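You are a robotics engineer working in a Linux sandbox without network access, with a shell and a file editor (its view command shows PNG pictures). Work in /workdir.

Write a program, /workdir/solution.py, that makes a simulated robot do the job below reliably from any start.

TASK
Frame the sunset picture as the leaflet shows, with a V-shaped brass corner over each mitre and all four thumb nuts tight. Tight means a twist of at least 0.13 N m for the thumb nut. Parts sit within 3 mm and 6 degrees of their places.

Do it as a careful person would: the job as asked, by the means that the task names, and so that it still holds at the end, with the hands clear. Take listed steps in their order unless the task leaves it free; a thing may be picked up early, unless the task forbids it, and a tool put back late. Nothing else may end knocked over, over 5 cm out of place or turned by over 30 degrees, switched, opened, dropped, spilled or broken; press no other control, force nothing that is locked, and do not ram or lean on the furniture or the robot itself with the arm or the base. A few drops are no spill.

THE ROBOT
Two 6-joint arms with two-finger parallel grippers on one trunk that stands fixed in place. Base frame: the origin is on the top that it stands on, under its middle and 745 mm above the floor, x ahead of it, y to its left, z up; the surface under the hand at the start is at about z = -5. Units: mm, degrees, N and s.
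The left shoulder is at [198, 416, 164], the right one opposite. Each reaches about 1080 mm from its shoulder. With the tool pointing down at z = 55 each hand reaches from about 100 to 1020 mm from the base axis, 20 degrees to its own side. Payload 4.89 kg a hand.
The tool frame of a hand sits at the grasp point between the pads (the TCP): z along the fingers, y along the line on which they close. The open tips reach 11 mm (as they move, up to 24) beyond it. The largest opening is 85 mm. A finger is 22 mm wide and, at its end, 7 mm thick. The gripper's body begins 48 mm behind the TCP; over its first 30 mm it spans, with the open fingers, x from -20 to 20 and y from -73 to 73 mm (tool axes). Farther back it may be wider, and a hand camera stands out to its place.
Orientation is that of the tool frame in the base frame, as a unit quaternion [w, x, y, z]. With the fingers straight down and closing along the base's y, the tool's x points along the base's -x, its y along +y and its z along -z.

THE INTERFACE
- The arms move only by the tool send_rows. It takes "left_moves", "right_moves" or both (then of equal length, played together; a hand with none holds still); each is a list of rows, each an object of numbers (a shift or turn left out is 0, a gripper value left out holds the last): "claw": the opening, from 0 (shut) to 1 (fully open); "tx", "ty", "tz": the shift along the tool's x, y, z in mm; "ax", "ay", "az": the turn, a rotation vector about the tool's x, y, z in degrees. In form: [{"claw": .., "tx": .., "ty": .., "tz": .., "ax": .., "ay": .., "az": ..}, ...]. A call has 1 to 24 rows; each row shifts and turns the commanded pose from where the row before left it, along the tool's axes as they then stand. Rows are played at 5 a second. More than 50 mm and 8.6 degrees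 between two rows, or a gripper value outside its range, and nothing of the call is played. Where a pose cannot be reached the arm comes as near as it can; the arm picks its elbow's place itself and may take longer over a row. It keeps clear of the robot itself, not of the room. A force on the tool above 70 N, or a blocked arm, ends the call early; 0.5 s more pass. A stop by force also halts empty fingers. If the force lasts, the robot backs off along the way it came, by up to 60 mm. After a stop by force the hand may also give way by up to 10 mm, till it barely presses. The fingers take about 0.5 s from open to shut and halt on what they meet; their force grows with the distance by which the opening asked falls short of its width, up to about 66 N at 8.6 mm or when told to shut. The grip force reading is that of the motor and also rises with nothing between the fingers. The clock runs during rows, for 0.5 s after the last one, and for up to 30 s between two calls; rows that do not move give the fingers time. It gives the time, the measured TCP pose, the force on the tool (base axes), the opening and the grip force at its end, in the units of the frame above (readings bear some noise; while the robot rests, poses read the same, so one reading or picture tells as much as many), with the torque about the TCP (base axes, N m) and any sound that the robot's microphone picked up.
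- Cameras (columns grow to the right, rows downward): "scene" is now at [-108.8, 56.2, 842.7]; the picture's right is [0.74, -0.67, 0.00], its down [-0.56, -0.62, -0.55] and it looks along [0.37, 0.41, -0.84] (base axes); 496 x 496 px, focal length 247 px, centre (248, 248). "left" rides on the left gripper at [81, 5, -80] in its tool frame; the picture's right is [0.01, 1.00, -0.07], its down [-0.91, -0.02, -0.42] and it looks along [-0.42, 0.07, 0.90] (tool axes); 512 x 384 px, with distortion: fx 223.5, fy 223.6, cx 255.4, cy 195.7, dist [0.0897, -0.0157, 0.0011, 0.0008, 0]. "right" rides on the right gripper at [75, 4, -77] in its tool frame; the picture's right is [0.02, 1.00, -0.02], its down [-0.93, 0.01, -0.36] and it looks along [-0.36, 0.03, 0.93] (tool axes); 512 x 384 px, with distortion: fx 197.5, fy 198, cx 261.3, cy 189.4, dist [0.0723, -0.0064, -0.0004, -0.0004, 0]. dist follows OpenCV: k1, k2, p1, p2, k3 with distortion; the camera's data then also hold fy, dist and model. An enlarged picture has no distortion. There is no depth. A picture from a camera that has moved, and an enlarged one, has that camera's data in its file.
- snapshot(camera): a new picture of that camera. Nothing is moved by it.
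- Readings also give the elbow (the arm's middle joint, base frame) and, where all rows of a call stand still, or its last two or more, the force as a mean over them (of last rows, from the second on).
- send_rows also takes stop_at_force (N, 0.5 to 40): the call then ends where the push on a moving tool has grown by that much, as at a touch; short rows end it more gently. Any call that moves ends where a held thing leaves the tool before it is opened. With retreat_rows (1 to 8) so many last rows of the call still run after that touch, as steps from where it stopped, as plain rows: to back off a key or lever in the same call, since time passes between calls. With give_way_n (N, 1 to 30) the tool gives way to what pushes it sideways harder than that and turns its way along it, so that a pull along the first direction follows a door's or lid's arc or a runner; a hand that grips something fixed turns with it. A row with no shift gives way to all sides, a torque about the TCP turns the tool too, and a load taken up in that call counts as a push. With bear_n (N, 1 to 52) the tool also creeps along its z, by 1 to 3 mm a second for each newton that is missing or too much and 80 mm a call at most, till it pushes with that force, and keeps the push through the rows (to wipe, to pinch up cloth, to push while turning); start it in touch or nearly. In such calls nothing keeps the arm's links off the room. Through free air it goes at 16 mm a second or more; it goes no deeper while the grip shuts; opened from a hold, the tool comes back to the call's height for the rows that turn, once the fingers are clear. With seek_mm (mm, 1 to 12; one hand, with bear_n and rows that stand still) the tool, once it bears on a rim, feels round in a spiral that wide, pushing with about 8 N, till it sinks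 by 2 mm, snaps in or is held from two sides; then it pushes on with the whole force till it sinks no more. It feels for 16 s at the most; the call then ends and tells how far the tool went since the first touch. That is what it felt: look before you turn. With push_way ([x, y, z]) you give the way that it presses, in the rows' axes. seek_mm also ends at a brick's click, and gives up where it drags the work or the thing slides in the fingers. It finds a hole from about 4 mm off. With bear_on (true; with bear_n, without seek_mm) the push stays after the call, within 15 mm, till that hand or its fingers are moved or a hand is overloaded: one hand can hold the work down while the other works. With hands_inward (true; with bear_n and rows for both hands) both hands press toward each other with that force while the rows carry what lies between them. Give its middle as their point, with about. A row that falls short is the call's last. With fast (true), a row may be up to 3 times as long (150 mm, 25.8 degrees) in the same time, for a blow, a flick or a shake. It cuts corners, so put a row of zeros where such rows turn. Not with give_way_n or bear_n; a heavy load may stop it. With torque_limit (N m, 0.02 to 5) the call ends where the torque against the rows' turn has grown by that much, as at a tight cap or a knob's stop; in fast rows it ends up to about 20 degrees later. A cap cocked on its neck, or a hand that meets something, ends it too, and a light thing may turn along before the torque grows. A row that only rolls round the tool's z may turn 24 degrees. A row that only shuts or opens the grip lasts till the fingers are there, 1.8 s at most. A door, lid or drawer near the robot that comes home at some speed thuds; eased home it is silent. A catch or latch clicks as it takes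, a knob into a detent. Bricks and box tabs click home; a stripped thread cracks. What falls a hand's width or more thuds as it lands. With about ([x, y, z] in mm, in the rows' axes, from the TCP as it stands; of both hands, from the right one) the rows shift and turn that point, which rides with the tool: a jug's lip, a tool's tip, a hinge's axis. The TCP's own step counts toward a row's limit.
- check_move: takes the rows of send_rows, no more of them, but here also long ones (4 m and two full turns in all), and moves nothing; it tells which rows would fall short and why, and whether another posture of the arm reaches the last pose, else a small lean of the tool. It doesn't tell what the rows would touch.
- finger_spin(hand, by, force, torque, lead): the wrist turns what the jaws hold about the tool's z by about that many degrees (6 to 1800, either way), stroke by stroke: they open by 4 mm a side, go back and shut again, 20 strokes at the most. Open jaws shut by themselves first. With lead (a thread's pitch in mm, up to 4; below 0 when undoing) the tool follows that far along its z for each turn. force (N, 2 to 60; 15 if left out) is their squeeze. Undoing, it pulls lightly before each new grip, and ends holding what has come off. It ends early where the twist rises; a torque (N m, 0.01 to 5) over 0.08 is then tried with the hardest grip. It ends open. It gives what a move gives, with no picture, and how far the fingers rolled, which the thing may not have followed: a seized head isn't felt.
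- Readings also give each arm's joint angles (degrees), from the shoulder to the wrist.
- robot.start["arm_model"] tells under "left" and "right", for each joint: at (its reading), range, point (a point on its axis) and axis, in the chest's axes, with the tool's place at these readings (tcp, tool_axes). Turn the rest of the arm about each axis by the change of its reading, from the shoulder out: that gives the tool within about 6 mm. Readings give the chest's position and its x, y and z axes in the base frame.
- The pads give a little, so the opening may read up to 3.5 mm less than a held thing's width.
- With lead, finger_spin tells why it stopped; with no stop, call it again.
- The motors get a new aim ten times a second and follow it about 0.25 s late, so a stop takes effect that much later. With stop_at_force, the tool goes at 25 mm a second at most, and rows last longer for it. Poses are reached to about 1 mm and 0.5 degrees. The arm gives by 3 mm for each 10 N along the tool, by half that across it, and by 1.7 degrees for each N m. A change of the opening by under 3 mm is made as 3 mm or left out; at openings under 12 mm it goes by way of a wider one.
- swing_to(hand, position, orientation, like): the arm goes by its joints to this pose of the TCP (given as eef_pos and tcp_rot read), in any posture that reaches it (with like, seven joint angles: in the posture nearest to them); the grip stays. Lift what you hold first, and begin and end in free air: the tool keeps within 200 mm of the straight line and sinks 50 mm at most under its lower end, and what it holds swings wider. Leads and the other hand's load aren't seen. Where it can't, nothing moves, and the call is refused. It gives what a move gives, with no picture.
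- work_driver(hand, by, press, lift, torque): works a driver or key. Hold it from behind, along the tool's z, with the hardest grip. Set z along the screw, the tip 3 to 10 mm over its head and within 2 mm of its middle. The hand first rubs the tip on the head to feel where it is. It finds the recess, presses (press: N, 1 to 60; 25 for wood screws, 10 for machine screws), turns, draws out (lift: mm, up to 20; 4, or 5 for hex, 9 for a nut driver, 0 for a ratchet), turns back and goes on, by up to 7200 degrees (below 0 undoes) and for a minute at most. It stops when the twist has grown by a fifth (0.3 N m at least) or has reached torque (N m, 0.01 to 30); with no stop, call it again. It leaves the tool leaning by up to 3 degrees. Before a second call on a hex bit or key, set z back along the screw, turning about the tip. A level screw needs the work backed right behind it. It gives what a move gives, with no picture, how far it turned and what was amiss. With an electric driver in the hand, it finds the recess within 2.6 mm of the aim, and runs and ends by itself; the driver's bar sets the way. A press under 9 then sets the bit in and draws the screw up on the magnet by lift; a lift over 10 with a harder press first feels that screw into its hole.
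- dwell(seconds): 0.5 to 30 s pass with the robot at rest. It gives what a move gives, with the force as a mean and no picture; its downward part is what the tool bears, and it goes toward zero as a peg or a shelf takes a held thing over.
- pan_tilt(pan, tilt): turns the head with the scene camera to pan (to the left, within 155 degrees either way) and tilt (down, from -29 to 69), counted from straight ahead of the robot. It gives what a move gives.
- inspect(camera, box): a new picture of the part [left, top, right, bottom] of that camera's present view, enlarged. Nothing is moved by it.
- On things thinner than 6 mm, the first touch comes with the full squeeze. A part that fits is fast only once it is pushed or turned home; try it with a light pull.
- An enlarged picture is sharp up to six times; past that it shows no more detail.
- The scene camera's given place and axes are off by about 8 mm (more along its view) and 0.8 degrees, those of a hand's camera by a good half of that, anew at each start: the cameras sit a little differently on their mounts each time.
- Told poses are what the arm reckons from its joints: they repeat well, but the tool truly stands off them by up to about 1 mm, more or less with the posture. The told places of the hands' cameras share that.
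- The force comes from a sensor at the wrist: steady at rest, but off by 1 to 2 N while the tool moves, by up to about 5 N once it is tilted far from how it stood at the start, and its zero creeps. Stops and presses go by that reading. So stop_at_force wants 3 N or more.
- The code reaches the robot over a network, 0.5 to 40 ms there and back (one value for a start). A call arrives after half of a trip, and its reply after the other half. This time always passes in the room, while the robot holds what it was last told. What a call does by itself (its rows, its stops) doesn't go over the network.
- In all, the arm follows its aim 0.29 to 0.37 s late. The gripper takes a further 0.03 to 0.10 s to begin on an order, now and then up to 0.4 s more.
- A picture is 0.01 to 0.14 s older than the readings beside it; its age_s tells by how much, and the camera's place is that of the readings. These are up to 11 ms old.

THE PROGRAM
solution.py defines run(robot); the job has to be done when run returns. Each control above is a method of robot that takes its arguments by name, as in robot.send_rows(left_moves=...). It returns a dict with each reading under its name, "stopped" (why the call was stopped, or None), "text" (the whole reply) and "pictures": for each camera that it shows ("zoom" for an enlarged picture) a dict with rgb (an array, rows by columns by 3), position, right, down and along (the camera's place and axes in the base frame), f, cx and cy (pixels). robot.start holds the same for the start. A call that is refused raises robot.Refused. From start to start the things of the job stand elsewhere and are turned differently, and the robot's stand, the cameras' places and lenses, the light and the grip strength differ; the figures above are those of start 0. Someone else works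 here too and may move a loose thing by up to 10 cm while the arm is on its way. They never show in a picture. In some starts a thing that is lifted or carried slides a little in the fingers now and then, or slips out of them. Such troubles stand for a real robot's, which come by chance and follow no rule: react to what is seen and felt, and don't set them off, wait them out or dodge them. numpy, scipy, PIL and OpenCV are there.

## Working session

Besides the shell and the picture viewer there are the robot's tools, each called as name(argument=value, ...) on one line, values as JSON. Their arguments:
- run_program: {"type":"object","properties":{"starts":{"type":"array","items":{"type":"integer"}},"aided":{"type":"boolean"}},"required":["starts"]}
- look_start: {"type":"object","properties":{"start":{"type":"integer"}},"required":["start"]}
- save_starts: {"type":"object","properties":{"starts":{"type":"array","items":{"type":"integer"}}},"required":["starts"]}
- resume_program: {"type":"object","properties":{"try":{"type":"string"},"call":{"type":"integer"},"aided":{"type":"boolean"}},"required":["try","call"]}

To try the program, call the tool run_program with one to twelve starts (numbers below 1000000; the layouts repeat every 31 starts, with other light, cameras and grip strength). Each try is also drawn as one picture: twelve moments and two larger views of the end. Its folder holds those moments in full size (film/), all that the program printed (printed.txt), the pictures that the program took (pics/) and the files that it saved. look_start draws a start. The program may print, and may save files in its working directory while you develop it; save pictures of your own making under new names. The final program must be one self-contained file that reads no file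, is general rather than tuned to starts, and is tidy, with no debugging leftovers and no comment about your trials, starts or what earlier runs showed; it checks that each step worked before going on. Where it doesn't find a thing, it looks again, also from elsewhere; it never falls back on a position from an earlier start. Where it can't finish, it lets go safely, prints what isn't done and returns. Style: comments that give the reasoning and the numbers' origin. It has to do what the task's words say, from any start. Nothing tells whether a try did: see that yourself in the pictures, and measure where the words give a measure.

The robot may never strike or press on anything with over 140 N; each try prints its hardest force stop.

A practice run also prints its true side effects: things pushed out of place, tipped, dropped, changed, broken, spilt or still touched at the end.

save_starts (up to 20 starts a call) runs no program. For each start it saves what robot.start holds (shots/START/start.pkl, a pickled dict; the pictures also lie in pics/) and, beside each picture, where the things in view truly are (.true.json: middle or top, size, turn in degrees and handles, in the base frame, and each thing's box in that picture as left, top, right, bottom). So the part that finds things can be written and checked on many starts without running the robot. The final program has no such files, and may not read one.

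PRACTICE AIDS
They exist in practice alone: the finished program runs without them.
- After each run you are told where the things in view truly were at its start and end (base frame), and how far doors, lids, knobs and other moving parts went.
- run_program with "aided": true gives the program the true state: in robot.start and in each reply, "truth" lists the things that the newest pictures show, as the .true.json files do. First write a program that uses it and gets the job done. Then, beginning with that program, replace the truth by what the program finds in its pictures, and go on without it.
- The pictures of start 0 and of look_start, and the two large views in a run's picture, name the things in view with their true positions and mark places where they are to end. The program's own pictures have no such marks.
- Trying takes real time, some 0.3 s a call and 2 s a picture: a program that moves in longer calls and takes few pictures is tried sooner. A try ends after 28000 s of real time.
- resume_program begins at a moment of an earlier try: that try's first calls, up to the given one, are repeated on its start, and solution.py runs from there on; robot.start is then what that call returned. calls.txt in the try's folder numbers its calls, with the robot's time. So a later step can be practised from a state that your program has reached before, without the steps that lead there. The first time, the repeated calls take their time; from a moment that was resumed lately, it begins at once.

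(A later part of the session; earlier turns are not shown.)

```bash
cd /workdir && cat src/b_arm.py | sed -n 95,258p
```

```text
    def slack(self, joints):
        """Degrees to the nearest joint limit, less a margin. A stretched elbow and a flat wrist count as limits, and
        so do the angles at which check_move has the arm meet itself: 159 at the elbow, -58 at the shoulder."""
        limits = np.minimum(joints - self.range[:, 0], self.range[:, 1] - joints).min() - 4
        return min(limits, joints[2] - 25, 70 - abs(joints[4] - 90), 2 * (158 - joints[2]), joints[1] + 55)


class Arm:
    """One arm: its last readings, the pose last commanded (rows count from that one) and what it holds."""

    def __init__(self, cell, name):
        start = cell.robot.start
        chest = shift(*start['chest position'])
        chest[:3, :3] = np.array(start['chest axes']).T
        self.cell, self.name = cell, name
        self.chain = Chain(start['arm_model'][name], chest)
        self.aim, self.doubt = self.pose, np.diag(LANDING ** 2)
        self.parking = self.joints
        self.held = self.hold = self.source = None  # the part in the fingers, the tool's pose on it, and where it lay
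        self.barred = []  # joint angles at which the robot would not let the arm go on
        self.lowered = False  # whether the fingers are down among things
        self.mounts = []  # the camera's told pose on the tool, once for each picture
        self.camera_error = np.zeros(6)
        self.calibrated = False
        self.note_mount(start['pictures'][name])

    def reading(self, what):
        return self.cell.readings[f'{self.name}_{what}']

    @property
    def pose(self):
        w, x, y, z = self.reading('tcp_rot')
        pose = shift(*self.reading('eef_pos'))
        pose[:3, :3] = Rotation.from_quat([x, y, z, w]).as_matrix()
        return pose

    @property
    def joints(self):
        return np.array(self.reading('joint angles'))[self.chain.used]

    @property
    def force(self):
        return np.array(self.reading('force'))

    @property
    def torque(self):
        return np.array(self.reading('wrist_torque'))

    @property
    def opening(self):
        return self.reading('opening')

    @property
    def load(self):
        """Points on what the hand holds, in the tool frame."""
        return apply(inverse(self.hold), self.held.hull()) if self.held else NOTHING

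    def note_mount(self, data):
        self.mounts.append(inverse(self.pose) @ told_pose(data))

    @property
    def mount(self):
        """The told pose of the camera on the tool. The mean evens out the rounding of the tool's quaternion."""
        first = self.mounts[0]
        return first @ motion(np.median([six_of(inverse(first) @ mount) for mount in self.mounts], axis=0))

    def rows(self, poses):
        """Rows from the commanded pose through these poses, and where they end. A step too long for a row is split.

        Rows are rounded to 0.1 mm and degrees, so each one takes up what the rounding of the last has left over."""
        rows, here = [], self.aim
        for pose in poses:
            distance, angle = apart(here, pose)
            count, first = int(max(distance / 49, angle / 8.3)) + 1, here
            for i in range(1, count + 1):
                step = np.round(six_of(inverse(here) @ between(first, pose, i / count)), 1)
                rows.append(dict(zip(('tx', 'ty', 'tz', 'ax', 'ay', 'az'), step.tolist())))
                here = here @ motion(step)
        return rows, here

    def send(self, rows, **options):
        """Plays rows. True if the force or torque limit that was asked for ended them; any other stop is trouble."""
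        reply = self.cell.call('send_rows', **{f'{self.name}_moves': rows}, **options)
        stopped = reply['stopped'] or ''
        if 'out of reach' in reply['text']:
            self.barred.append(self.joints)
            stopped = stopped or 'a pose is out of reach'
        if stopped:
            self.reset_aim()
        if stopped and 'asked' not in stopped:
            raise (Trouble if 'left the tool' in stopped else Blocked)(f'the {self.name} arm: {stopped}')
        return bool(stopped)

    def play(self, poses, opening=None, **options):
        """Moves through the poses, one row each. True if a touch ended the move."""
        rows, end = self.rows(poses)
        path = sum(abs(row[key]) for row in rows for key in ('tx', 'ty', 'tz'))
        if opening is not None:
            rows[0]['claw'] = float(np.clip(opening / 85, 0, 1))
        if any(self.send(rows[i:i + 24], **options) for i in range(0, len(rows), 24)):
            return True
        back = inverse(end) @ self.aim
        self.aim = end
        # The commanded pose is never told, and 0.1 degrees of error in it grow to 1 mm over a long move. So a Kalman
        # filter corrects it from each landing in free air.
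        carry = np.kron(np.eye(2), back[:3, :3])
        carry[:3, 3:] = np.radians(np.cross(back[:3, 3], back[:3, :3].T).T)
        self.doubt = carry @ self.doubt @ carry.T + np.diag(LANDING ** 2) / 25
        error = six_of(inverse(self.aim) @ self.pose)
        if path > 50 and not options and np.max(np.abs(error) / LANDING) > 8:  # a stop under load has thrown it off
            self.reset_aim()
        elif path > 2 and not options:
            gain = self.doubt @ np.linalg.inv(self.doubt + np.diag(LANDING ** 2))
            self.aim, self.doubt = self.aim @ motion(gain @ error), self.doubt - gain @ self.doubt
        return False

    def reset_aim(self):
        """After a stop the robot counts from where the tool stands."""
        self.aim, self.doubt = self.pose, np.diag(LANDING ** 2)

    def line(self, goal, step=30.0, **options):
        """Moves straight to the goal in rows of this many mm."""
        distance, angle = apart(self.aim, goal)
        count = int(max(distance / step, angle / min(8, step))) + 1
        return self.play([between(self.aim, goal, (i + 1) / count) for i in range(count)], **options)

    def rise(self, height):
        """Straight up, gently at first."""
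        self.play([shift(z=height * share) @ self.aim for share in (0.06, 0.18, 0.36, 0.64, 1)])
        self.lowered = False

    def lower(self, goal, force=4.0, step=3.0):
        """Moves straight to the goal unless something is touched; the tool then barely presses on that."""
        self.lowered = True
        return self.line(goal, step, stop_at_force=force)

    def grip(self, opening):
        self.play([self.aim], opening=opening)

    def settle(self, goal):
        """Goes to a pose in free air. The joints stick within 0.5 mm, so a poor landing is made anew from aside."""
        self.line(goal)
        for attempt in range(3):
            if np.hypot(*(inverse(goal) @ self.pose)[:2, 3]) < 0.45 + 0.1 * attempt:
                break
            self.play([goal @ shift(2, 2 - 4 * (attempt % 2), -2), goal, goal])

    def roll(self, angle, advance=0.0, **options):
        """Advances along the tool, then turns the last joint to this angle in the 24 degree rows allowed for that."""
        degrees = angle - self.chain.roll_sign * self.joints[5]
        count = int(abs(degrees) / 23.9) + 1
        step = round(degrees / count, 1)
        self.aim = self.aim @ lying(0, 0, advance, step * count)
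        return self.send([{'tz': advance}] + [{'az': step}] * count, **options)

    def wiggle(self, radius, force):
        """Bears down with this force while it circles twice, as one eases a part onto pins."""
        centre = self.aim
        ring = [shift(*apply(turn('z', angle), [radius, 0, 0])) @ centre for angle in range(0, 720, 60)]
        way = {'push_way': np.round(-centre[2, :3], 3).tolist()} if tilt_of(centre) > 5 else {}
        self.play([centre, *ring, centre, centre], bear_n=force, **way)
        # The push stays on after the call, and the arm gives 0.3 mm for each newton of it.
        self.aim = shift(z=self.pose[2, 3] - 0.3 * force - centre[2, 3]) @ centre
        self.doubt[2, 2] += 1
```

```bash
cd /workdir && cat src/d_parts.py; cat dev/inject.py; cat dev/pp.py; cat dev/tr.py
```

```text
# ---------------------------------------------------------------------------------------------------------------------
# The parts. Sizes were measured from calibrated close-ups, for a 200 x 150 picture; a kit is these times one scale.

PANEL = (119.0, 94.0, 13.0)  # half length, half width, thickness
SHEET = (100.0, 75.0)  # half length and half width of picture, spacer, mount and pane; the pins leave 0.5 mm round them
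THICKNESS = {'picture': 3.0, 'spacer': 5.0, 'mount': 3.0, 'pane': 3.0}
LEVEL = {'picture': 0.0, 'spacer': 3.0, 'mount': 8.0, 'pane': 11.0}  # of each sheet's underside over the panel
RACK = (50.0, 39.5, 26.0)  # half length, half width and height of the rack in which picture and pane stand
SLOT_GAP, SLOT_FLOOR = 45.0, 6.0  # between its two slots, and the height of their bottom
BAR = {'spacer': 12.0, 'mount': 23.0}  # from the outer edge to the window
STUD = (103.0, 78.0, 35.5)  # place and height of a threaded stud; a pin stands 32 mm from it along either side
PIN_GAP, PIN_HEIGHT = 32.0, 27.0  # the pins taper from 5 to 2 mm at the top, so they catch what is within 1.7 mm
RAIL_HALF = {'long rail': 118.5, 'short rail': 93.5}
RAIL_OUT, RAIL_IN, RAIL_HEIGHT, RAIL_LIP = 16.0, 10.0, 22.0, 8.0  # the holes' line to the outer and the inner edge
LEG_HALF, LEG_END, BRASS = 8.75, 43.75, 4.0  # a corner's leg: half its width, knee hole to its end, thickness
NUT_RADIUS, NUT_HEIGHT, DOME = 9.4, 13.5, (8.6, 11.0)  # the dome: its rim's radius and height
ORDER = ('picture', 'spacer', 'mount', 'pane', 'long rail', 'short rail', 'corner', 'nut')
LEAFLET_SLOPE = 54.0  # degrees from the level; it is 400 to 440 mm wide and up to 280 high


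@functools.lru_cache(maxsize=None)
def shape_of(kind):
    """A part's outline and the boxes (low and high corner) that hold it, in its own frame.

    That frame lies in the underside: in the middle for the sheets and a nut, between the holes of a rail (y outward),
    in the knee hole of a corner (legs along -x and -y). The panel's lies in its top."""
    if kind == 'panel':
        a, b, thickness = PANEL
        studs = [((x - 3, y - 3, 0), (x + 3, y + 3, STUD[2])) for x, y in rectangle(*STUD[:2])]
        pins = [((x - 3, y - 3, 0), (x + 3, y + 3, PIN_HEIGHT))
                for x, y in rectangle(STUD[0] - PIN_GAP, STUD[1]) + rectangle(STUD[0], STUD[1] - PIN_GAP)]
        return polygon(rectangle(a, b), 0, thickness), [((-a, -b, -thickness), (a, b, 0)), *studs, *pins]
    if kind == 'rack':
        a, b, top = RACK
        return polygon(rectangle(a, b), top, top), [((-a, -b, 0), (a, b, top))]
    if kind in THICKNESS:
        (a, b), top = SHEET, THICKNESS[kind]
        outline = polygon(rectangle(a, b), top, top)
        if kind not in BAR:
            return outline, [((-a, -b, 0), (a, b, top))]
        c, d = a - BAR[kind], b - BAR[kind]
        return (outline + polygon(rectangle(c, d)[::-1], top, top),
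                [((-a, -b, 0), (a, -d, top)), ((-a, d, 0), (a, b, top)),
                 ((-a, -b, 0), (-c, b, top)), ((c, -b, 0), (a, b, top))])
    if kind in RAIL_HALF:
        half, inner = RAIL_HALF[kind], RAIL_HALF[kind] - RAIL_OUT - RAIL_IN
        corners = [(half, RAIL_OUT), (-half, RAIL_OUT), (-inner, -RAIL_IN), (inner, -RAIL_IN)]
        outline = polygon(corners, RAIL_HEIGHT, RAIL_LIP, 2.0)
        notch = half + 0.5 - RAIL_OUT  # where the stud passes through the mitre
        outline = outline[np.hypot(np.abs(outline.points[:, 0]) - notch, outline.points[:, 1]) > 5]
        for side in (-1, 1):
            outline += circle(side * (notch - PIN_GAP), 0, RAIL_HEIGHT, 2.7, hole=True)
        return outline, [((-inner - 6, -RAIL_IN, 0), (inner + 6, RAIL_OUT, RAIL_HEIGHT)),
                         ((-half, 3, 0), (half, RAIL_OUT, RAIL_HEIGHT))]
    if kind == 'corner':
        w, e = LEG_HALF, LEG_END
        outline = polygon([(w, w), (-e, w), (-e, -w), (-w, -w), (-w, -e), (w, -e)], BRASS, BRASS, 1.5)
        for x, y in ((0, 0), (-PIN_GAP, 0), (0, -PIN_GAP)):
            outline += circle(x, y, BRASS, 3.25, hole=True)
        return outline, [((-e, -w, 0), (w, w, BRASS)), ((-w, -e, 0), (w, w, BRASS))]
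    r = NUT_RADIUS
    rim = circle(0, 0, DOME[1], DOME[0], count=48, wall=DOME[1])
    rim.wall += (r - DOME[0]) * rim.outward
    return rim.solid(), [((-r, -r, 0), (r, r, NUT_HEIGHT))]


def fallen_outlines(kind):
    """How else a fallen part may look from above: a rail on its outer side or tipped onto its lip, a nut on its side."""
    if kind in RAIL_HALF:
        half, inner = RAIL_HALF[kind], RAIL_HALF[kind] - RAIL_OUT - RAIL_IN
        return [polygon([(half, 14), (-half, 14), (-half, -8), (half, -8)], 14, 14),
                polygon([(half, 20), (-half, 20), (-half, 3), (-inner, -14), (inner, -14), (half, 3)], 12, 12)]
    return [polygon(rectangle(NUT_HEIGHT / 2, NUT_RADIUS), NUT_RADIUS, NUT_RADIUS, 1.5)] * (kind == 'nut')


class Part:
    def __init__(self, kind, pose, scale):
        self.kind, self.pose, self.scale = kind, pose, scale
        self.seat = None  # its pose on the panel, once it is there
        self.done = False  # of a sheet that was felt to lie flat, or a nut that is tight
        self.doubted = False  # after a try with it has failed
        self.nominal, self.nominal_boxes = shape_of(kind)

    @property
    def outline(self):
        return self.nominal.scaled(self.scale)

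    @property
    def boxes(self):
        return np.array(self.nominal_boxes, float) * self.scale

    @property
    def centre(self):
        return apply(self.pose, self.boxes.mean((0, 1)))

    def bodies(self):
        return [apply(self.pose, box_corners(*box)) for box in self.boxes]

    def hull(self):
        """Points all over the part, in its own frame, no more than 40 mm apart."""
        grids = [[np.linspace(a, b, 2 + int((b - a) / 40)) for a, b in zip(*box)] for box in self.boxes]
        return np.concatenate([np.array(list(itertools.product(*grid))) for grid in grids])

    def distance(self, points, axes=3):
        """How far points are from the part; with two axes, as seen from above."""
        local = apply(inverse(self.pose), points)[..., :axes]
        return np.min([box_distance(local, *box) for box in self.boxes[..., :axes]], axis=0)


def box_distance(points, low, high):
    beyond = np.maximum(low - points, points - high)
    return np.linalg.norm(np.maximum(beyond, 0), axis=-1) + np.minimum(beyond.max(-1), 0)


def seats_of(kind, scale):
    """The places for a kind of part on the panel. Each entry lists the turns in which the part fits there."""
    if kind in THICKNESS:
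        return [[lying(0, 0, LEVEL[kind] * scale, yaw) for yaw in (0, 180)]]
    if kind in RAIL_HALF:
        yaws, out = ((0, 180), STUD[1]) if kind == 'long rail' else ((90, 270), STUD[0])
        return [[turn('z', yaw) @ shift(y=out * scale)] for yaw in yaws]
    studs = zip(rectangle(STUD[0] * scale, STUD[1] * scale), (180, 270, 0, 90))
    if kind == 'corner':
        return [[lying(x, y, RAIL_HEIGHT * scale, yaw)] for (x, y), yaw in studs]
    return [[lying(x, y, (RAIL_HEIGHT + BRASS) * scale, yaw) for yaw in range(0, 360, 45)] for (x, y), _ in studs]

# practice only: lets parts fall on purpose, to try the recovery
FUSE = [None]; RNG = [None]
_send, _take_up, _carry_out = Arm.send, take_up, carry_out
ARMED = [False]
def send(self, rows, **options):
    if self.held and FUSE[0] is not None and not options:
        k = int(max(0, FUSE[0]) / 0.2)
        if k < len(rows):
            FUSE[0] = None; was = self.opening
            rows = [dict(r) for r in rows[:k + 3]] + [{}] * max(0, k + 3 - len(rows)); rows[k]['claw'] = max(was + 5, 12.5) / 85
            _send(self, [r or {'tx': 0} for r in rows]); self.reset_aim(); log('DROPPED', self.held.kind, P(self.pose))
            raise Trouble('dropped')
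        FUSE[0] -= 0.2 * len(rows) + 0.5
    elif options: FUSE[0] = None
    return _send(self, rows, **options)
Arm.send = send
def take_up(cell, arm, part, width):
    if ARMED[0]: FUSE[0] = RNG[0].uniform(0.6, 5.0); ARMED[0] = False
    _take_up(cell, arm, part, width)
def carry_out(cell, name, *a):
    if RNG[0] is None: RNG[0] = np.random.default_rng(int(abs(sum(START[0]['pictures']['scene']['position'])) * 10) + SEED)
    ARMED[0] = RNG[0].random() < max([p for k, p in CHANCE.items() if k in name and 'find' not in name] or [0]); FUSE[0] = None
    ok = _carry_out(cell, name, *a)
    if not ok: print(f'FAILED {name}')
    return ok or any(k in name for k in GO_ON)
def tighten(cell, nut): nut.done = True
def print(text):
    log(text)
    if 'FAILED' in text or 'NOT' in text: builtins.print(f'[{CALLS[0]}]', text[:150], flush=True)
#!/usr/bin/env python3
# dev/pp.py run call call ... [-c cols] [-s scale]: montage of the program's pictures (nearest at or after call) -> dev/m.png ; 'l' lists
import sys, pickle, cv2, numpy as np
a = sys.argv[1:]; cols, sc = 3, 1.0
if '-c' in a: i = a.index('-c'); cols = int(a[i+1]); del a[i:i+2]
if '-s' in a: i = a.index('-s'); sc = float(a[i+1]); del a[i:i+2]
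import glob
run = glob.glob(f'/workdir/runs/{a[0]}')[0]
pics = pickle.load(open(run + '/pics.pkl', 'rb'))
if a[1] == 'l': print([p['call'] for p in pics]); sys.exit()
if a[1] == 't':
    last = {}
    for p in pics:
        now = sorted((tuple(np.round(t['centre']).astype(int).tolist()), round(t['yaw']), round(t['tilt'])) for t in p['truth'] or [] if a[2] in t['name'])
        if (len(a) < 4 or int(a[3]) <= p['call'] <= int(a[4])) and now and now != last: print(p['call'], now)
        last = now
    sys.exit()
sel = []
for c in a[1:]:
    if '-' in c[1:]: lo, hi = map(int, c.split('-')); sel += [p for p in pics if lo <= p['call'] <= hi]
    elif int(c) < 0: sel.append(pics[int(c)])
    else: sel.append(min(pics, key=lambda p: abs(p['call'] - int(c))))
ims = []
for p in sel:
    im = cv2.imdecode(p['rgb'], 1)[..., ::-1].copy(); im = cv2.resize(im, (int(512*sc), int(384*sc)), interpolation=cv2.INTER_AREA if sc < 1 else cv2.INTER_CUBIC)
    cv2.putText(im, str(p['call']), (3, 14), 0, .5, (0, 255, 255), 1); ims.append(im)
cols = min(cols, len(ims))
while len(ims) % cols: ims.append(ims[0]*0)
cv2.imwrite('/workdir/dev/m.png', np.vstack([np.hstack(ims[i:i+cols]) for i in range(0, len(ims), cols)]))
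#!/usr/bin/env python3
# dev/tr.py run lo hi [thing]: calls with readings
import sys, pickle, glob, numpy as np
T = pickle.load(open(glob.glob(f'/workdir/runs/{sys.argv[1]}')[0] + '/trace.pkl', 'rb'))
for t in T:
    if int(sys.argv[2]) <= t['call'] <= int(sys.argv[3]) and t['name'] == 'send_rows':
        h = 'left' if 'left_moves' in t['args'] else 'right'; rows = t['args'][h + '_moves']
        near = sorted([x for x in t.get('truth') or [] if len(sys.argv) > 4 and sys.argv[4] in x['name']], key=lambda x: np.linalg.norm(np.subtract(x['centre'], t[h + '_eef_pos'])))[:1]
        extra = np.round(t[h + '_joint angles']).astype(int).tolist() if sys.argv[-1] == 'j' else [(np.int_(x['centre']).tolist(), int(x['yaw']), x['tilt']) for x in near]
        print(t['call'], h[0], len(rows), *[f'{k[:6]}={v}' for k, v in t['args'].items() if 'moves' not in k], t[h + '_eef_pos'], 'F', t[h + '_force'], 'o', t[h + '_opening'], t[h + '_grip_force'], extra or '', (t['stopped'] or '').replace('stopped in ', '').replace(f' ({h} hand)', '')[:45])
```

```bash
cd /workdir && sed -n 106,200p runs/037_start187/log.txt | cut -c1-150 | grep -v "^\[.*\] (find|found)" | sed -n 1,60p; python3 dev/pp.py 037_start187 t long 265 545
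```

```text
[270 479s] DROPPED long rail [206.2 -30.4 102.   -5.3   0.4]
[270 479s] Trouble with a long rail: dropped.
[271 480s] plan long rail left lean 0 [-7.76 12.6 ]
[277 489s]    seen long rail [211.2 -58.6  -4.6  -4.    0. ] 0.13
[277 489s]    seen long rail [202.8   6.2  31.4 174.8   0. ] 0.11
[277 489s]    seen long rail [ 299.4 -281.3    6.8 -176.     0. ] 0.09
[277 489s]    seen long rail [ 367.3 -106.6   20.    22.1    0. ] 0.09
[277 489s]    seen long rail [ 299.  -264.4   20.  -175.3    0. ] 0.08
[283 501s]    seen long rail [205.5   8.6  20.  172.7   0. ] 0.15
[283 501s]    seen long rail [ 297.7 -276.2    6.8 -175.3    0. ] 0.1
[283 501s]    seen long rail [ 299.2 -265.5   20.  -175.3    0. ] 0.09
[283 501s]    seen long rail [ 376.5 -100.7   20.  -155.3    0. ] 0.09
[283 501s]    seen long rail [211.4 -52.6  -4.6 176.    0. ] 0.08
[289 512s]    seen long rail [198.6  10.   31.4 173.4   0. ] 0.2
[289 512s]    seen long rail [394.  -97.4  20.   22.8   0. ] 0.18
[289 512s]    seen long rail [228.6 108.8   6.8 173.9   0. ] 0.12
[289 512s]    seen long rail [ 323.6 -113.    20.  -157.2    0. ] 0.06
[289 512s] measure long rail [-1.55  0.65 -0.    0.   -0.   -0.14] 0.35
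[289 512s] rescue long rail False 4.0
[295 525s] spot [417.8 218.   -4.6   5.1   0. ] 0.91
[300 538s] straddle long rail 25.84 35.64
[301 539s] grip long rail 24.5 24.5
[308 554s] plan long rail left lean 0 [12.6 12.6]
[314 559s]    seen long rail [418.  214.3   6.8   4.7   0. ] 0.31
[314 559s] measure long rail [ 0.17  1.53 -0.   -0.   -0.    0.59] 0.41
[314 559s] rescue long rail True 4.0
[318 575s] straddle long rail 25.84 10.14
[326 589s] sides [15.98  2.58]
[329 594s] grip long rail 0.0 11.38
[329 594s] Trouble with a long rail: the fingers missed the long rail.
[332 598s] plan long rail left lean 0 [12.6 12.6]
[338 605s]    seen long rail [421.4 249.2   6.8   6.8   0. ] 0.25
[338 605s]    seen long rail [231.3 106.4  -4.6 175.3   0. ] 0.08
[344 617s]    seen long rail [422.8 250.2   6.8   4.7   0. ] 0.28
[344 617s] measure long rail [-2.77 -0.25  0.    0.   -0.   -1.67] 0.16
[344 617s] rescue long rail True 4.0
[348 635s] straddle long rail 25.84 10.14
[356 649s] sides [16.18  5.88]
[359 654s]    TEXT stopped in row 1 (left hand): the held thing left the tool; the commanded pose is now the measured one
[359 654s] Trouble with a long rail: the left arm: stopped in row 1 (left hand): the held thing left the tool; the commanded pose is now the measured 
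[362 658s] plan long rail left lean 0 [12.6 12.6]
[370 673s]    seen long rail [426.1 291.8  -4.6   9.4   0. ] 0.17
[370 673s]    seen long rail [ 393.4  301.8   20.  -169.2    0. ] 0.08
[370 673s]    seen long rail [236.3 108.2  -4.6 176.7   0. ] 0.06
[377 694s]    seen long rail [427.  292.9  -4.6  10.8   0. ] 0.23
[377 694s]    seen long rail [ 434.2  291.8    6.8 -168.5    0. ] 0.07
[377 694s] measure long rail [ 0.09 -0.23 -0.   -0.   -0.   -0.  ] 0.33
[377 694s] rescue long rail False 4.0
[384 713s] spot [408.4 267.4  -4.6   5.1   0. ] 0.95
[390 728s] straddle long rail 33.76 1.45
[391 729s] grip long rail 32.0 32.0
[397 739s] plan long rail left lean 0 [12.6 12.6]
[405 754s]    seen long rail [407.2 267.5  -4.6   6.1   0. ] 0.13
[405 754s] measure long rail [ 2.19 -1.9  -0.   -0.   -0.   -0.16] 0.3
[405 754s] rescue long rail True 4.0
[410 770s] straddle long rail 33.76 1.65
[418 783s] sides [ 1.68 12.88]
[421 792s] rolled [0.5 0.1 4.8]
[423 794s] plan long rail left lean 0 [12.6 12.6]
[431 809s]    seen long rail [ 405.5  293.3   -4.6 -174.1    0. ] 0.13
269 [((199, -10, 69), -6, 0), ((299, -293, 5), 3, 0)]
274 [((200, 8, 28), -7, 49), ((299, -293, 5), 3, 0)]
311 [((299, -293, 5), 3, 0), ((417, 215, 2), -175, 49)]
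335 [((299, -293, 5), 3, 0), ((421, 255, 2), -175, 49)]
366 [((299, -293, 5), 3, 0), ((426, 295, 2), -171, 49)]
401 [((299, -293, 5), 3, 0), ((407, 268, 2), -176, 49)]
427 [((299, -293, 5), 3, 0), ((407, 280, 2), -174, 49)]
452 [((299, -293, 5), 3, 0), ((406, 301, 2), -171, 49)]
476 [((299, -293, 5), 3, 0), ((409, 296, 2), -170, 49)]
503 [((299, -293, 5), 3, 0), ((411, 314, 2), -165, 49)]
520 [((299, -293, 5), 3, 0), ((429, 352, 2), -154, 49)]
```

```bash
cd /workdir && python3 dev/pp.py 037_start187 288 313 343 376 404 430 454 479 505 -c 3 -s 0.8; grep -n "def take_up" -A22 src/*.py | cut -c1-170; grep -n "def let_go" -A40 src/*.py | cut -c1-170
```

```text
src/h_sheets.py:8:def take_up(cell, arm, part, width):
src/h_sheets.py-9-    """Shuts the fingers on a part and lifts it. The pads give by up to 3.5 mm; empty fingers shut to under 1 mm."""
src/h_sheets.py-10-    def holds():
src/h_sheets.py-11-        return max(1.2, width - 3.5) < arm.opening < width + 2.5
src/h_sheets.py-12-
src/h_sheets.py-13-    arm.grip(0)
src/h_sheets.py-14-    log('grip', part.kind, arm.opening, width)
src/h_sheets.py-15-    if not holds():
src/h_sheets.py-16-        raise Trouble(f'the fingers missed the {part.kind}')
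src/h_sheets.py-17-    arm.held, arm.hold, arm.source = part, inverse(part.pose) @ arm.aim, part.pose
src/h_sheets.py-18-    cell.parts.remove(part)
src/h_sheets.py-19-    spokes = [(point - each.chain.base)[:2] for point in apply(part.pose, part.hull()) for each in (cell.left, cell.right)]
src/h_sheets.py-20-    spoke = min(spokes, key=np.linalg.norm)
src/h_sheets.py-21-    if np.linalg.norm(spoke) < BULGE:
src/h_sheets.py-22-        arm.rise(7)
src/h_sheets.py-23-        arm.line(shift(*BULGE * unit(spoke) - spoke, 3) @ arm.aim, 6)
src/h_sheets.py-24-    arm.rise(40)
src/h_sheets.py-25-    if not holds():
src/h_sheets.py-26-        raise Trouble(f'the {part.kind} slipped from the fingers')
src/h_sheets.py-27-
src/h_sheets.py-28-
src/h_sheets.py-29-def ease_home(arm, height, force):
src/h_sheets.py-30-    """Wiggles in growing circles until the tool gets under this height."""
src/h_sheets.py:105:def let_go(cell, arm):
src/h_sheets.py-106-    """Puts what the hand still holds back where it was taken, or else straight down, and lifts the hand clear.
src/h_sheets.py-107-    What has slipped out is noted as lying under the hand, to be looked for from there."""
src/h_sheets.py-108-    arm.play([arm.aim] * 2)
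src/h_sheets.py-109-    part = arm.held
src/h_sheets.py-110-    if part and arm.reading('grip_force') > 5 and arm.opening > 1.2:
src/h_sheets.py-111-        try:
src/h_sheets.py-112-            cell.travel(arm, shift(z=42) @ arm.source @ arm.hold)
src/h_sheets.py-113-        except NoWay:
src/h_sheets.py-114-            print('There is no way back, so the part is set down here.')
src/h_sheets.py-115-        arm.lower(cell.raised(arm, shift(z=-500) @ arm.aim, -3))
src/h_sheets.py-116-    elif part:
src/h_sheets.py-117-        cell.astray.add(part.kind)
src/h_sheets.py-118-    if part:
src/h_sheets.py-119-        centre = apply(arm.pose, arm.load.mean(0))
src/h_sheets.py-120-        arm.held, part.pose = None, arm.source
src/h_sheets.py-121-        if part.kind not in ('picture', 'pane'):
src/h_sheets.py-122-            part.pose = shift(*(centre - part.centre)[:2]) @ part.pose
src/h_sheets.py-123-        elif cell.panel.distance(centre, axes=2) < 0:  # it has fallen on the pins, and may yet be pushed into place
src/h_sheets.py-124-            part.seat = seats_of(part.kind, part.scale)[0][0]
src/h_sheets.py-125-            part.pose = cell.panel.pose @ part.seat
src/h_sheets.py-126-        cell.parts.insert(0, part)
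src/h_sheets.py-127-    if arm.lowered:
src/h_sheets.py-128-        arm.grip(min(85, arm.opening + 10))
src/h_sheets.py-129-        arm.rise(50)
src/h_sheets.py-130-
src/h_sheets.py-131-
src/h_sheets.py-132-# ---------------------------------------------------------------------------------------------------------------------
src/h_sheets.py-133-# Picture and pane. They stand upright and can only be held by their top edge, but the gripper is too thick to lay them
src/h_sheets.py-134-# flat. So the foot is set down against the far pins, and the sheet is let down leaning on the lower finger.
src/h_sheets.py-135-
src/h_sheets.py-136-SLANT = 55.0  # degrees from the level; the wrist then stays well over the table
src/h_sheets.py-137-BITE = 18.0  # of the fingers over the top edge
src/h_sheets.py-138-OVERHANG = 58.0  # of the sheet's end toward the camera, which stands 75 to 81 out and so sees the foot's corner
src/h_sheets.py-139-
src/h_sheets.py-140-
src/h_sheets.py-141-def edge_grip(part, end, overhang=OVERHANG):
src/h_sheets.py-142-    """The tool's pose on a sheet's top (+y) edge, near its +x or -x end."""
src/h_sheets.py-143-    a, b = np.array(SHEET) * part.scale
src/h_sheets.py-144-    thickness = THICKNESS[part.kind] * part.scale
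src/h_sheets.py-145-    return (shift(end * (a - overhang), b - BITE + tip_reach(thickness), thickness / 2)
```

View /workdir/dev/m.png

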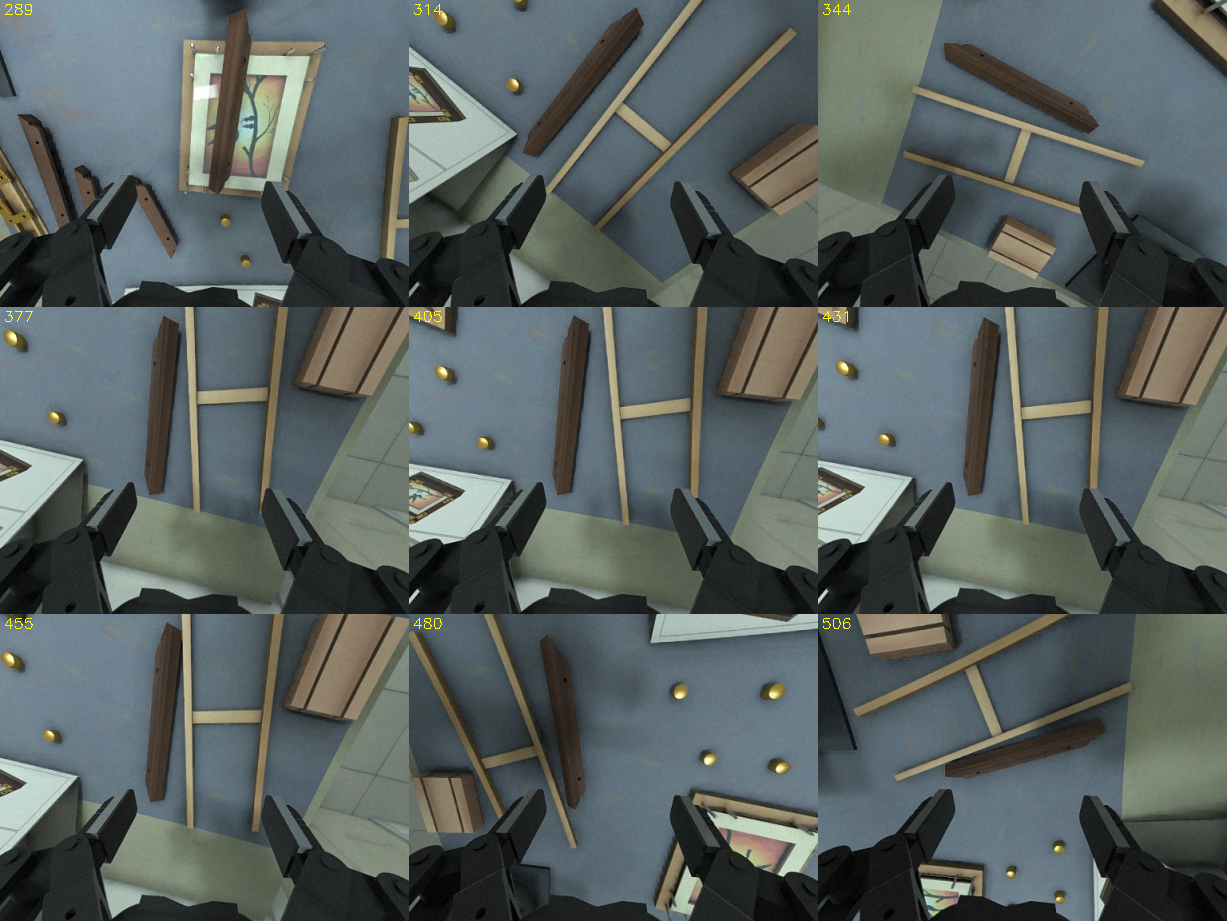

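```bash
cd /workdir
cat src/f_find.py
```

```text
# ---------------------------------------------------------------------------------------------------------------------
# Finding things. Pictures are laid on a level plane at the height of a thing's top, and its shape is slid over that.

def best_first(items):
    return sorted(items, key=lambda item: -item[0])


def sample(picture, image, points):
    """An image's values at points (a two-dimensional array of them), and where these are in view."""
    pixels, depth = picture.project(points)
    seen = (pixels >= 0).all(-1) & (pixels <= picture.size - 1).all(-1) & (depth > 20)
    return picture.colours(pixels, image), seen & (picture.colours(pixels, picture.clear) > 0)


def ground_grid(frame, xs, ys):
    """Points of a grid in a frame's x-y plane: rows go along y, columns along x."""
    return apply(frame, np.stack([*np.meshgrid(xs, ys), np.zeros((len(ys), len(xs)))], -1))


class Map:
    """Per-picture images merged on a level grid. Near and steep views count most; what no picture shows is zero.

    With `around` (mm) each value is taken against its surroundings and kept within 1, so that faint shapes count too."""

    def __init__(self, pictures, images, frame, half, step, around=None):
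        self.frame, self.step = frame, step
        self.xs, self.ys = (np.arange(-h, h + 0.1, step) for h in half)
        self.points = ground_grid(frame, self.xs, self.ys)
        total = weights = np.zeros(self.points.shape[:2])
        for picture, image in zip(pictures, images):
            values, seen = sample(picture, image, self.points)
            if around:
                mean, share = (cv2.GaussianBlur(np.float32(a), (0, 0), around / step) for a in (values * seen, seen))
                values = np.clip(values - mean / np.maximum(share, 1e-3), -1, 1)
            ray = picture.place - self.points
            weight = seen * (1000 * ray[..., 2] / np.sum(ray * ray, -1)) ** 4
            total, weights = total + weight * values, weights + weight
        self.seen = weights > 0
        self.values = np.float32(total / np.maximum(weights, 1e-12))

    def at(self, points):
        cells = np.float32((apply(inverse(self.frame), points)[None, :, :2] - [self.xs[0], self.ys[0]]) / self.step)
        return cv2.remap(self.values, cells[..., 0], cells[..., 1], cv2.INTER_LINEAR)[0]

    def slide(self, plus, minus, yaws, least):
        """(score, pose) of the best places for a pattern: the mean under its `plus` less that under its `minus` points."""
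        size = int(np.linalg.norm(np.r_[plus, minus][:, :2], axis=1).max() / self.step) + 2
        best, turns = np.full(self.values.shape, -np.inf, np.float32), np.zeros(self.values.shape)
        for yaw in yaws:
            kernel = np.zeros((2 * size + 1,) * 2, np.float32)
            for points, sign in ((plus, 1), (minus, -1)):
                columns, rows = (np.round(apply(turn('z', yaw), points)[:, :2] / self.step).astype(int) + size).T
                np.add.at(kernel, (rows, columns), sign / max(len(points), 1))
            scores = cv2.filter2D(self.values, -1, kernel, borderType=cv2.BORDER_CONSTANT)
            turns[scores > best] = yaw
            best = np.maximum(best, scores)
        rows, columns = np.nonzero((best == maximum_filter(best, 1 + 2 * int(8 / self.step))) & (best > least))
        return best_first((float(best[row, column]), self.frame @ lying(self.xs[column], self.ys[row], 0, turns[row, column]))
                          for row, column in zip(rows, columns))


def best_supported(pictures, outline, poses):
    """(support, pose) for the one of these poses at which the pictures' edges run best along an outline; 1 is perfect.

    The edges are grouped by the way they face, and the weakest group counts extra: a rail's short ends then tell as much
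    as its long sides do, and the end of a bar does not pass for a nut."""
    points = np.array([apply(pose, outline.points) for pose in poses])
    ahead = np.array([apply(pose, outline.points + outline.along) for pose in poses])
    total = weights = np.zeros(points.shape[:2])
    for picture in pictures:
        grain, seen = sample(picture, picture.grain, points)
        step = picture.project(ahead)[0] - picture.project(points)[0]
        (x, y), weight = np.moveaxis(unit(step), -1, 0), seen * np.sum(step * step, -1)
        total, weights = total + weight * (grain[..., 0] * (y * y - x * x) - 2 * grain[..., 1] * x * y), weights + weight
    support = total / (weights + 0.005)
    facing = [outline.outward @ way > 0.7 for way in np.r_[np.eye(3), -np.eye(3)]]
    groups = [support[:, group].mean(1) for group in facing if group.any()]
    marks = (2 * np.mean(groups, 0) + np.min(groups, 0)) / 3
    return max(marks.max(), 0), poses[marks.argmax()]


def climb(pictures, outline, pose, steps, count):
    """(support, pose) after searching along each of these steps (shifts and turns) in turn, `count` times either way."""
    for step in steps:
        support, pose = best_supported(pictures, outline, [pose @ motion(k * step) for k in range(-count, count + 1)])
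    return support, pose


# The leaflet tells where the wall is and which way the kit is laid out.

def leaflet_places(cell, pictures):
    """(mark, pose) of what may be the leaflet: its foot is a step from mat to white paper, with drawings behind it."""
    lights = [cv2.blur(np.log(picture.rgb.min(2) + 10), (2, 2)) for picture in pictures]  # white is bright in all colours
    along = np.arange(-190, 191, 5.0)
    foot = np.c_[0 * along, along, 0 * along]
    beyond = np.r_[foot[:12] - [0, 100, 0], foot[-12:] + [0, 100, 0]]  # the mat's own edge would go on there
    places = []
    for picture, light in zip(pictures, lights):
        ground = Map([picture], [light], shift(650, 250, cell.table), (450, 900), 5)
        seen = cv2.erode(np.uint8(ground.seen), np.ones((5, 5)))
        ground.values = seen * np.clip((np.roll(ground.values, -1, 1) - np.roll(ground.values, 1, 1)) / 0.2, -1, 1)
        places += ground.slide(foot, np.r_[beyond, foot - [25, 0, 0]], np.arange(-50, 51, 2.0), 0.25)[:12]
    # The bottom row shows the finished frame twice, dark on white, 104 mm to either side of the middle.
    board = ground_grid(np.eye(4), np.arange(-27.5, 85, 5.0), np.arange(-300, 301, 5.0))
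    up, aside = board[..., 0], board[..., 1]
    board = np.where(up[..., None] > 0, apply(turn('y', -LEAFLET_SLOPE), board), board)
    drawn = (np.abs(np.abs(aside) - 104) < 45) & (np.abs(up - 45) < 28)
    pattern = np.where(up < 0, 0.5, 1.0 - drawn)
    marks = []
    for _, pose in places:
        samples = [sample(picture, light, apply(pose, board)) for picture, light in zip(pictures, lights)]
        for slip in range(-18, 19, 2):
            within, expected = np.roll(np.abs(aside) < 195, slip, 0), np.roll(pattern, slip, 0)
            agreement = area = 0
            for values, seen in samples:
                a, b = values[seen & within], expected[seen & within]
                if len(a) > 300 and b.std() > 0.2:
                    agreement += len(a) * np.mean((a - a.mean()) * (b - b.mean())) / (a.std() + 0.05) / b.std()
                    area += len(a)
            marks.append((agreement / max(area, within.sum()), pose @ shift(y=5.0 * slip)))
    return best_first(marks)


def fit_leaflet(pictures, pose):
    """The pose refined by the foot and the two sloping sides, half the width, and the share of the edges that show."""
    sides = polygon([(250, -210), (0, -210), (0, 210), (250, 210)], spacing=5)  # from outside: the print has edges too
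    sides = sides[sides.points[:, 0] < 249].moved(turn('y', -LEAFLET_SLOPE))

    def outline_at(numbers):
        return sides.scaled(numbers[3]).moved(pose @ lying(*numbers[:2], 0, numbers[2]))

    numbers, share = fit_edges(pictures, outline_at, [0, 0, 0, 1], [15, 30, 3, 0.05], (40, 25, 14, 8, 4), tolerance=4)
    return pose @ lying(*numbers[:2], 0, numbers[2]), 210 * numbers[3], share


# The parts are told by their colour against the mat's, because the white balance differs from picture to picture.

# A tone is lightness, warmth (red against blue) and green (against both), as logarithms. For each material: the ranges
# measured on it, widened, and the weights of the three by which it stands out from what it lies on.
TONES = {'board': (((-1.2, 0.5), (0.15, 0.9), (-0.14, 0.14)), (0, 14, 0)),
         'pine': (((-1.2, 0.6), (0.15, 1.5), (-0.14, 0.4)), (0, 14, 0)),
         'walnut': (((-1.3, 0.25), (0.1, 0.7), (-0.14, 0.02)), (0, 20, -20)),
         'brass': (((-1.2, 1.5), (0.5, 2.5), (0.09, 0.8)), (0, 0, 80)),
         'black': (((-1.6, -0.12), (-0.1, 0.2), (-0.08, 0.08)), (-16, 0, 0)),
         'cream': (((0.1, 1.0), (0.1, 0.4), (-0.05, 0.1)), (14, 0, 0))}
GLARE = ((0.4, 2.0), (0.0, 2.5), (0.0, 0.8))  # brass turns white where it mirrors a lamp
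MAT = ((-0.5, 0.3), (-0.15, 0.1), (-0.05, 0.05))
KIT = (-230.0, 60.0, 380.0, 680.0)  # the area that is searched, from the leaflet's foot: its middle and half sizes
# For each kind: its material, half the width of its face, the turns to try, and the height of its origin. Those that are
# easier to tell come first.
LOOKS = {'panel': ('board', 14, np.arange(0, 180, 3.0), PANEL[2]), 'rack': ('pine', 10, np.arange(0, 180, 4.0), 0),
         'mount': ('cream', 12, np.arange(0, 180, 3.0), 11), 'spacer': ('black', 6, np.arange(0, 180, 3.0), 11),
         'long rail': ('walnut', 13, np.arange(0, 360, 4.0), 0), 'short rail': ('walnut', 13, np.arange(0, 360, 4.0), 0),
         'corner': ('brass', 8, np.arange(0, 360, 8.0), 12), 'nut': ('brass', 7, np.arange(0, 180, 20.0), 0)}


def tones_of(cell, picture):
    """Each pixel's tone less the mat's. The mat is the bluest of what lies before the leaflet and is not dark."""
    light = np.log(picture.rgb + 6)
    tones = np.dstack([light.mean(2), light[..., 0] - light[..., 2], light[..., 1] - (light[..., 0] + light[..., 2]) / 2])
    values, seen = sample(picture, tones, ground_grid(cell.leaflet, np.arange(-420, -20, 6.0), np.arange(-450, 600, 6.0)))
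    values = values[seen] if seen.sum() > 100 else tones.reshape(-1, 3)
    values = values[values[:, 0] >= np.percentile(values[:, 0], 70) - 0.6]
    return tones - np.median(values[values[:, 1] <= np.percentile(values[:, 1], 30)], axis=0)


def likeness(tones, ranges):
    """From 1 where a pixel's tone is within the ranges to 0 where it is well outside of them."""
    low, high = np.transpose(ranges)
    return np.float32(np.clip(1 - np.max(np.maximum(low - tones, tones - high) / [0.2, 0.1, 0.04], axis=2), 0, 1))


def brassiness(tones):
    return np.maximum(likeness(tones, TONES['brass'][0]), likeness(tones, GLARE))


def search_area(cell, height, near):
    if near is None:
        frame, half = cell.leaflet @ shift(*KIT[:2]), KIT[2:]
    else:
        frame, half = shift(*near[:2]), (280, 280)  # a part's own size and the 100 mm that someone may move it by
    frame[2, 3] = cell.table + height
    return frame, half


def candidates(cell, pictures, kind, near=None):
    """(mark, pose) of the places whose shape, colour and edges fit this kind of part; the mark goes up to 1. A part that
    is astray may lie on the mat, on a rest or the panel, on the sheets, or on the pins or a rail."""
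    material, width, yaws, under = LOOKS[kind]
    ranges, weights = TONES[material]
    tones = [tones_of(cell, picture) for picture in pictures]
    marked = [np.float32(tone @ weights) for tone in tones]
    alike = [likeness(tone, ranges) for tone in tones]
    if material == 'brass':
        marked = [mark + 12 * np.maximum(tone[..., 0] - GLARE[0][0], 0) for mark, tone in zip(marked, tones)]
        alike = [brassiness(tone) for tone in tones]
    looks, rough = [(shape_of(kind)[0], under)], []
    if kind in cell.astray:
        looks = itertools.product([shape_of(kind)[0], *fallen_outlines(kind)], (0, 12, 26, 38))
    for outline, under in looks:
        outline = outline.scaled(cell.scale)
        outline, edges = outline[outline.wall[:, 2] <= 0], outline[outline.wall[:, 2] < 0]
        top = edges.points[0, 2]
        frame, half = search_area(cell, under * cell.scale + top, near)
        shapes, colours = Map(pictures, marked, frame, half, 2, around=8), Map(pictures, alike, frame, half, 2)
        inner = np.concatenate([edges.points - depth * edges.outward for depth in (3, 6)])
        outer = np.concatenate([edges.points + out * edges.outward for out in (3, 6)])
        face = edges.points - width * edges.outward
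        places = []
        for score, pose in shapes.slide(inner, outer, yaws, 0.4)[:300]:
            score *= colours.at(apply(pose, face)).mean() * (cell.leaflet_distance(pose[:3, 3]) > 0) / 2
            if kind in RAIL_HALF:  # where the wood goes on beyond an end, it is a piece of something longer
                beyond = np.array([(RAIL_HALF[kind] * cell.scale + x, 6, 0) for x in range(-6, 30, 4)])
                score *= 1 - 0.7 * max(colours.at(apply(pose, beyond * [end, 1, 1])).min() for end in (-1, 1))
            places.append((score, pose @ shift(z=-top), outline[::2]))
        rough += best_first(places)[:40]
    steps = np.diag([2, 1, 1, 1.5, 1.5, 0.7])[[4, 3, 5, 1, 0, 2, 4, 3, 1, 0] if kind in BAR else [1, 5, 0, 1, 5, 0]]  # these may tip
    found = []
    for score, pose, outline in rough:
        support, pose = climb(pictures, outline, pose, steps, 4)
        found.append((score * support * trust(cell, kind, pose), pose))
    return best_first(found)


def trust(cell, kind, pose):
    """Halved each time that a closer look did not bear this place out."""
    kinds, reach = (RAIL_HALF, 35) if kind in RAIL_HALF else ([kind], 20)
    return 0.5 ** sum(name in kinds and np.linalg.norm(place - pose[:2, 3]) < reach for name, place in cell.mistaken)


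def detect(cell, pictures, kind, near=None):
    """(mark, part) of the loose parts of this kind that the pictures show, the likeliest first. Two things cannot lie in
    one place, so a rail counts as long or as short, whichever fits it better; only a stray part may lie on another."""
    rivals = RAIL_HALF if kind in RAIL_HALF else [kind]
    known, most = [cell.panel, *cell.loose(*itertools.takewhile(lambda name: name not in rivals, LOOKS))], 0.2
    if kind in cell.astray:
        known = [other for other in known + cell.seated(*LOOKS) if LOOKS[other.kind][0] == LOOKS[kind][0]]
        most = 0.5
    found = []
    marks = [(mark * (1 if name == kind or near is None else 0.75), pose, name)  # a close look expects its own kind
             for name in rivals for mark, pose in candidates(cell, pictures, name, near)]
    for mark, pose, name in best_first(marks):
        if mark < 0.06:
            break
        part = Part(name, pose, cell.scale)
        face = apply(pose, part.outline.points - 5 * part.outline.outward)
        if all(np.mean(other.distance(face, axes=2) < 2) < most for other in known):
            known.append(part)
            found += [(mark, part)] * (name == kind)
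            log('   seen', name, P(pose), mark) if len(found) < 6 and name == kind else None
    return found


def picture_candidates(cell, pictures, near=None):
    """(mark, pose) of what may be the upright picture: a block of wood as long as the rack, with a sheet's edges above.

    The sheet hides a different part of the rack in each picture, so these are searched one by one."""
    s = cell.scale
    frame, half = search_area(cell, RACK[2] * s, near)

    def strip(xs, ys):
        return np.array([(side * x, y, 0) for x in xs for y in ys for side in (-1, 1)]) * s

    wood = strip(range(2, 46, 4), (-4, 0, 4))
    bare = np.r_[strip(range(56, 80, 4), (-4, 0, 4)), strip(range(2, 46, 8), (-30,))]
    blocks = []
    for picture in pictures:
        warm = np.float32(np.clip(tones_of(cell, picture)[..., 1] / 0.3 - 0.5, 0, 1))
        blocks += Map([picture], [warm], frame, half, 3).slide(wood, bare, range(0, 360, 5), 0.5)[:50]
    outline = polygon(rectangle(*SHEET), THICKNESS['picture'] / 2, spacing=8).scaled(s)
    outline = outline[outline.points[:, 1] > (25 - SHEET[1]) * s]
    upright = shift(z=(SLOT_FLOOR - RACK[2] + SHEET[1]) * s) @ turn('x', 90)
    slots = [lying(x, y, 0, yaw) @ upright for x in range(-16, 17, 8) for y in range(-10, 65, 4) for yaw in (-3, 0, 3)]
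    found = []
    for score, block in blocks:
        if cell.leaflet_distance(block[:3, 3]) > 20:
            pose = best_supported(pictures, outline, [block @ slot for slot in slots])[1]
            support, pose = climb(pictures, outline, pose, np.diag([5, 0, 0.3, 0, 0.2, 0])[::2], 9)  # it may stand off the middle
            local = inverse(cell.leaflet) @ pose  # the panel's edge, or a bar of the mount's rest, can look much the same
            likely = box_distance(local[:3, 3], *RACK_ZONE) < 0 and abs(local[0, 0]) > 0.9
            found.append((score * support * trust(cell, 'picture', pose) * (1 if likely else 0.5), pose))
    return best_first(found)
```

```bash
cd /workdir && for s in 189 190 191 193 195 200 201 202; do echo "== $s"; grep -E "DROPPED|straddle|Trouble|shove" runs/037_start$s/log.txt | sed -E 's/ [0-9]+s\]/]/; s/Trouble with [^:]*: /T: /; s/stopped in row.*left the tool.*/left the tool/; s/shove.*/shove/; s/straddle (long|short) rail/str/' | cut -c1-70 | head -16 | tr '\n' ';'; echo; done
```

```text
== 189
[232] DROPPED long rail [298.3  32.9 114.5 125.2   0. ];[232] T: dropped.;[256] str 25.98 33.85;[338] DROPPED short rail [349.4  56.1 127.  110.1   0.2];[338] T: dropped.;[351] shove;[367] shove;[383] shove;[405] T: the short rail is not where it seemed to be.;[466] shove;[482] shove;[503] shove;[525] T: the short rail is not where it seemed to be.;[568] str 10.66 0.53;[570] shove;[591] str 10.66 0.33;
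== 190
[141] DROPPED spacer [ 298.9  370.4   89.2 -113.2   17.8];[141] T: dropped.;[303] DROPPED long rail [326.3  -5.5 106.6  68.7   0.3];[303] T: dropped.;[316] shove;[326] shove;[347] str 0.0 36.99;[349] shove;[370] str 0.0 50.69;[372] shove;[385] shove;[394] T: the right hand has met something.;[418] str 0.0 26.39;[420] shove;[442] str 0.0 27.09;[444] shove;
== 191
[137] DROPPED spacer [314.5 362.7  70.9  89.8  15. ];[137] T: dropped.;[242] T: the long rail has moved.;[260] DROPPED long rail [348.7 -85.7  76.4  -6.9   0.3];[260] T: dropped.;[270] shove;[297] str 5.1 19.77;[299] shove;[327] str 5.1 19.77;[329] shove;[357] str 8.37 18.33;[359] shove;[382] shove;[400] shove;[404] T: the long rail cannot be brought to lie as it should.;[419] T: the long rail is not where it seemed to be.;
== 193
[175] DROPPED mount [324.   89.8  85.5 -98.3   0.1];[175] T: dropped.;[280] T: the left arm: left the tool;[305] str 33.37 2.35;[329] str 33.37 2.15;[359] str 33.37 2.15;[383] str 33.66 2.18;[407] str 33.66 2.18;[431] str 21.88 3.41;[442] T: the fingers missed the long rail.;[457] shove;[475] shove;[496] shove;[512] shove;[534] T: the long rail is not where it seemed to be.;[565] T: the long rail is not where it seemed to be.;
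== 195
[232] T: the long rail has moved.;[277] T: the left arm: left the tool;[286] shove;[306] str 25.04 11.6;[324] str 25.57 9.63;[335] T: the left arm: left the tool;[361] str 24.31 11.16;[381] str 25.99 10.36;[392] T: the fingers missed the long rail.;[419] str 0.0 21.97;[421] shove;[437] shove;[459] str 0.0 20.67;[461] shove;[483] str 0.0 27.33;[485] shove;
== 200
[171] DROPPED mount [454.9 316.9  65.4 -75.    0.2];[171] T: dropped.;[205] T: the mount does not go down.;[253] T: the mount does not go down.;[338] DROPPED long rail [302.7  53.6 101.9 -98.8   0.1];[338] T: dropped.;[351] shove;[367] shove;[383] shove;[393] shove;[415] T: the long rail is not where it seemed to be.;[433] str 26.12 1.94;[504] shove;[526] T: the long rail is not where it seemed to be.;[554] T: the long rail is not where it seemed to be.;[593] T: the long rail is not where it seemed to be.;
== 201
[392] DROPPED corner [ 286.8 -234.3   82.3 -171.9    0.3];[392] T: dropped.;[497] DROPPED corner [ 423.7 -243.5   82.2  126.8    0.2];[497] T: dropped.;
== 202
[173] DROPPED mount [322.1  19.6  80.3 -91.9   0.5];[173] T: dropped.;[373] DROPPED corner [ 419.  -238.8   90.9 -179.5    0.2];[373] T: dropped.;[507] DROPPED corner [267.  -96.7  92.9 -48.4  30.4];[507] T: dropped.;[573] DROPPED nut [403.4  18.2  91.2 -91.9   0.1];[573] T: dropped.;[595] straddle nut 17.96 26.73;[636] T: the nut does not go down.;[658] straddle nut 18.39 1.54;[700] straddle nut 18.71 1.85;[799] DROPPED nut [317.4  -9.2  91.1  88.2   0. ];[799] T: dropped.;[826] straddle nut 18.71 32.28;[845] straddle nut 18.39 1.04;
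```

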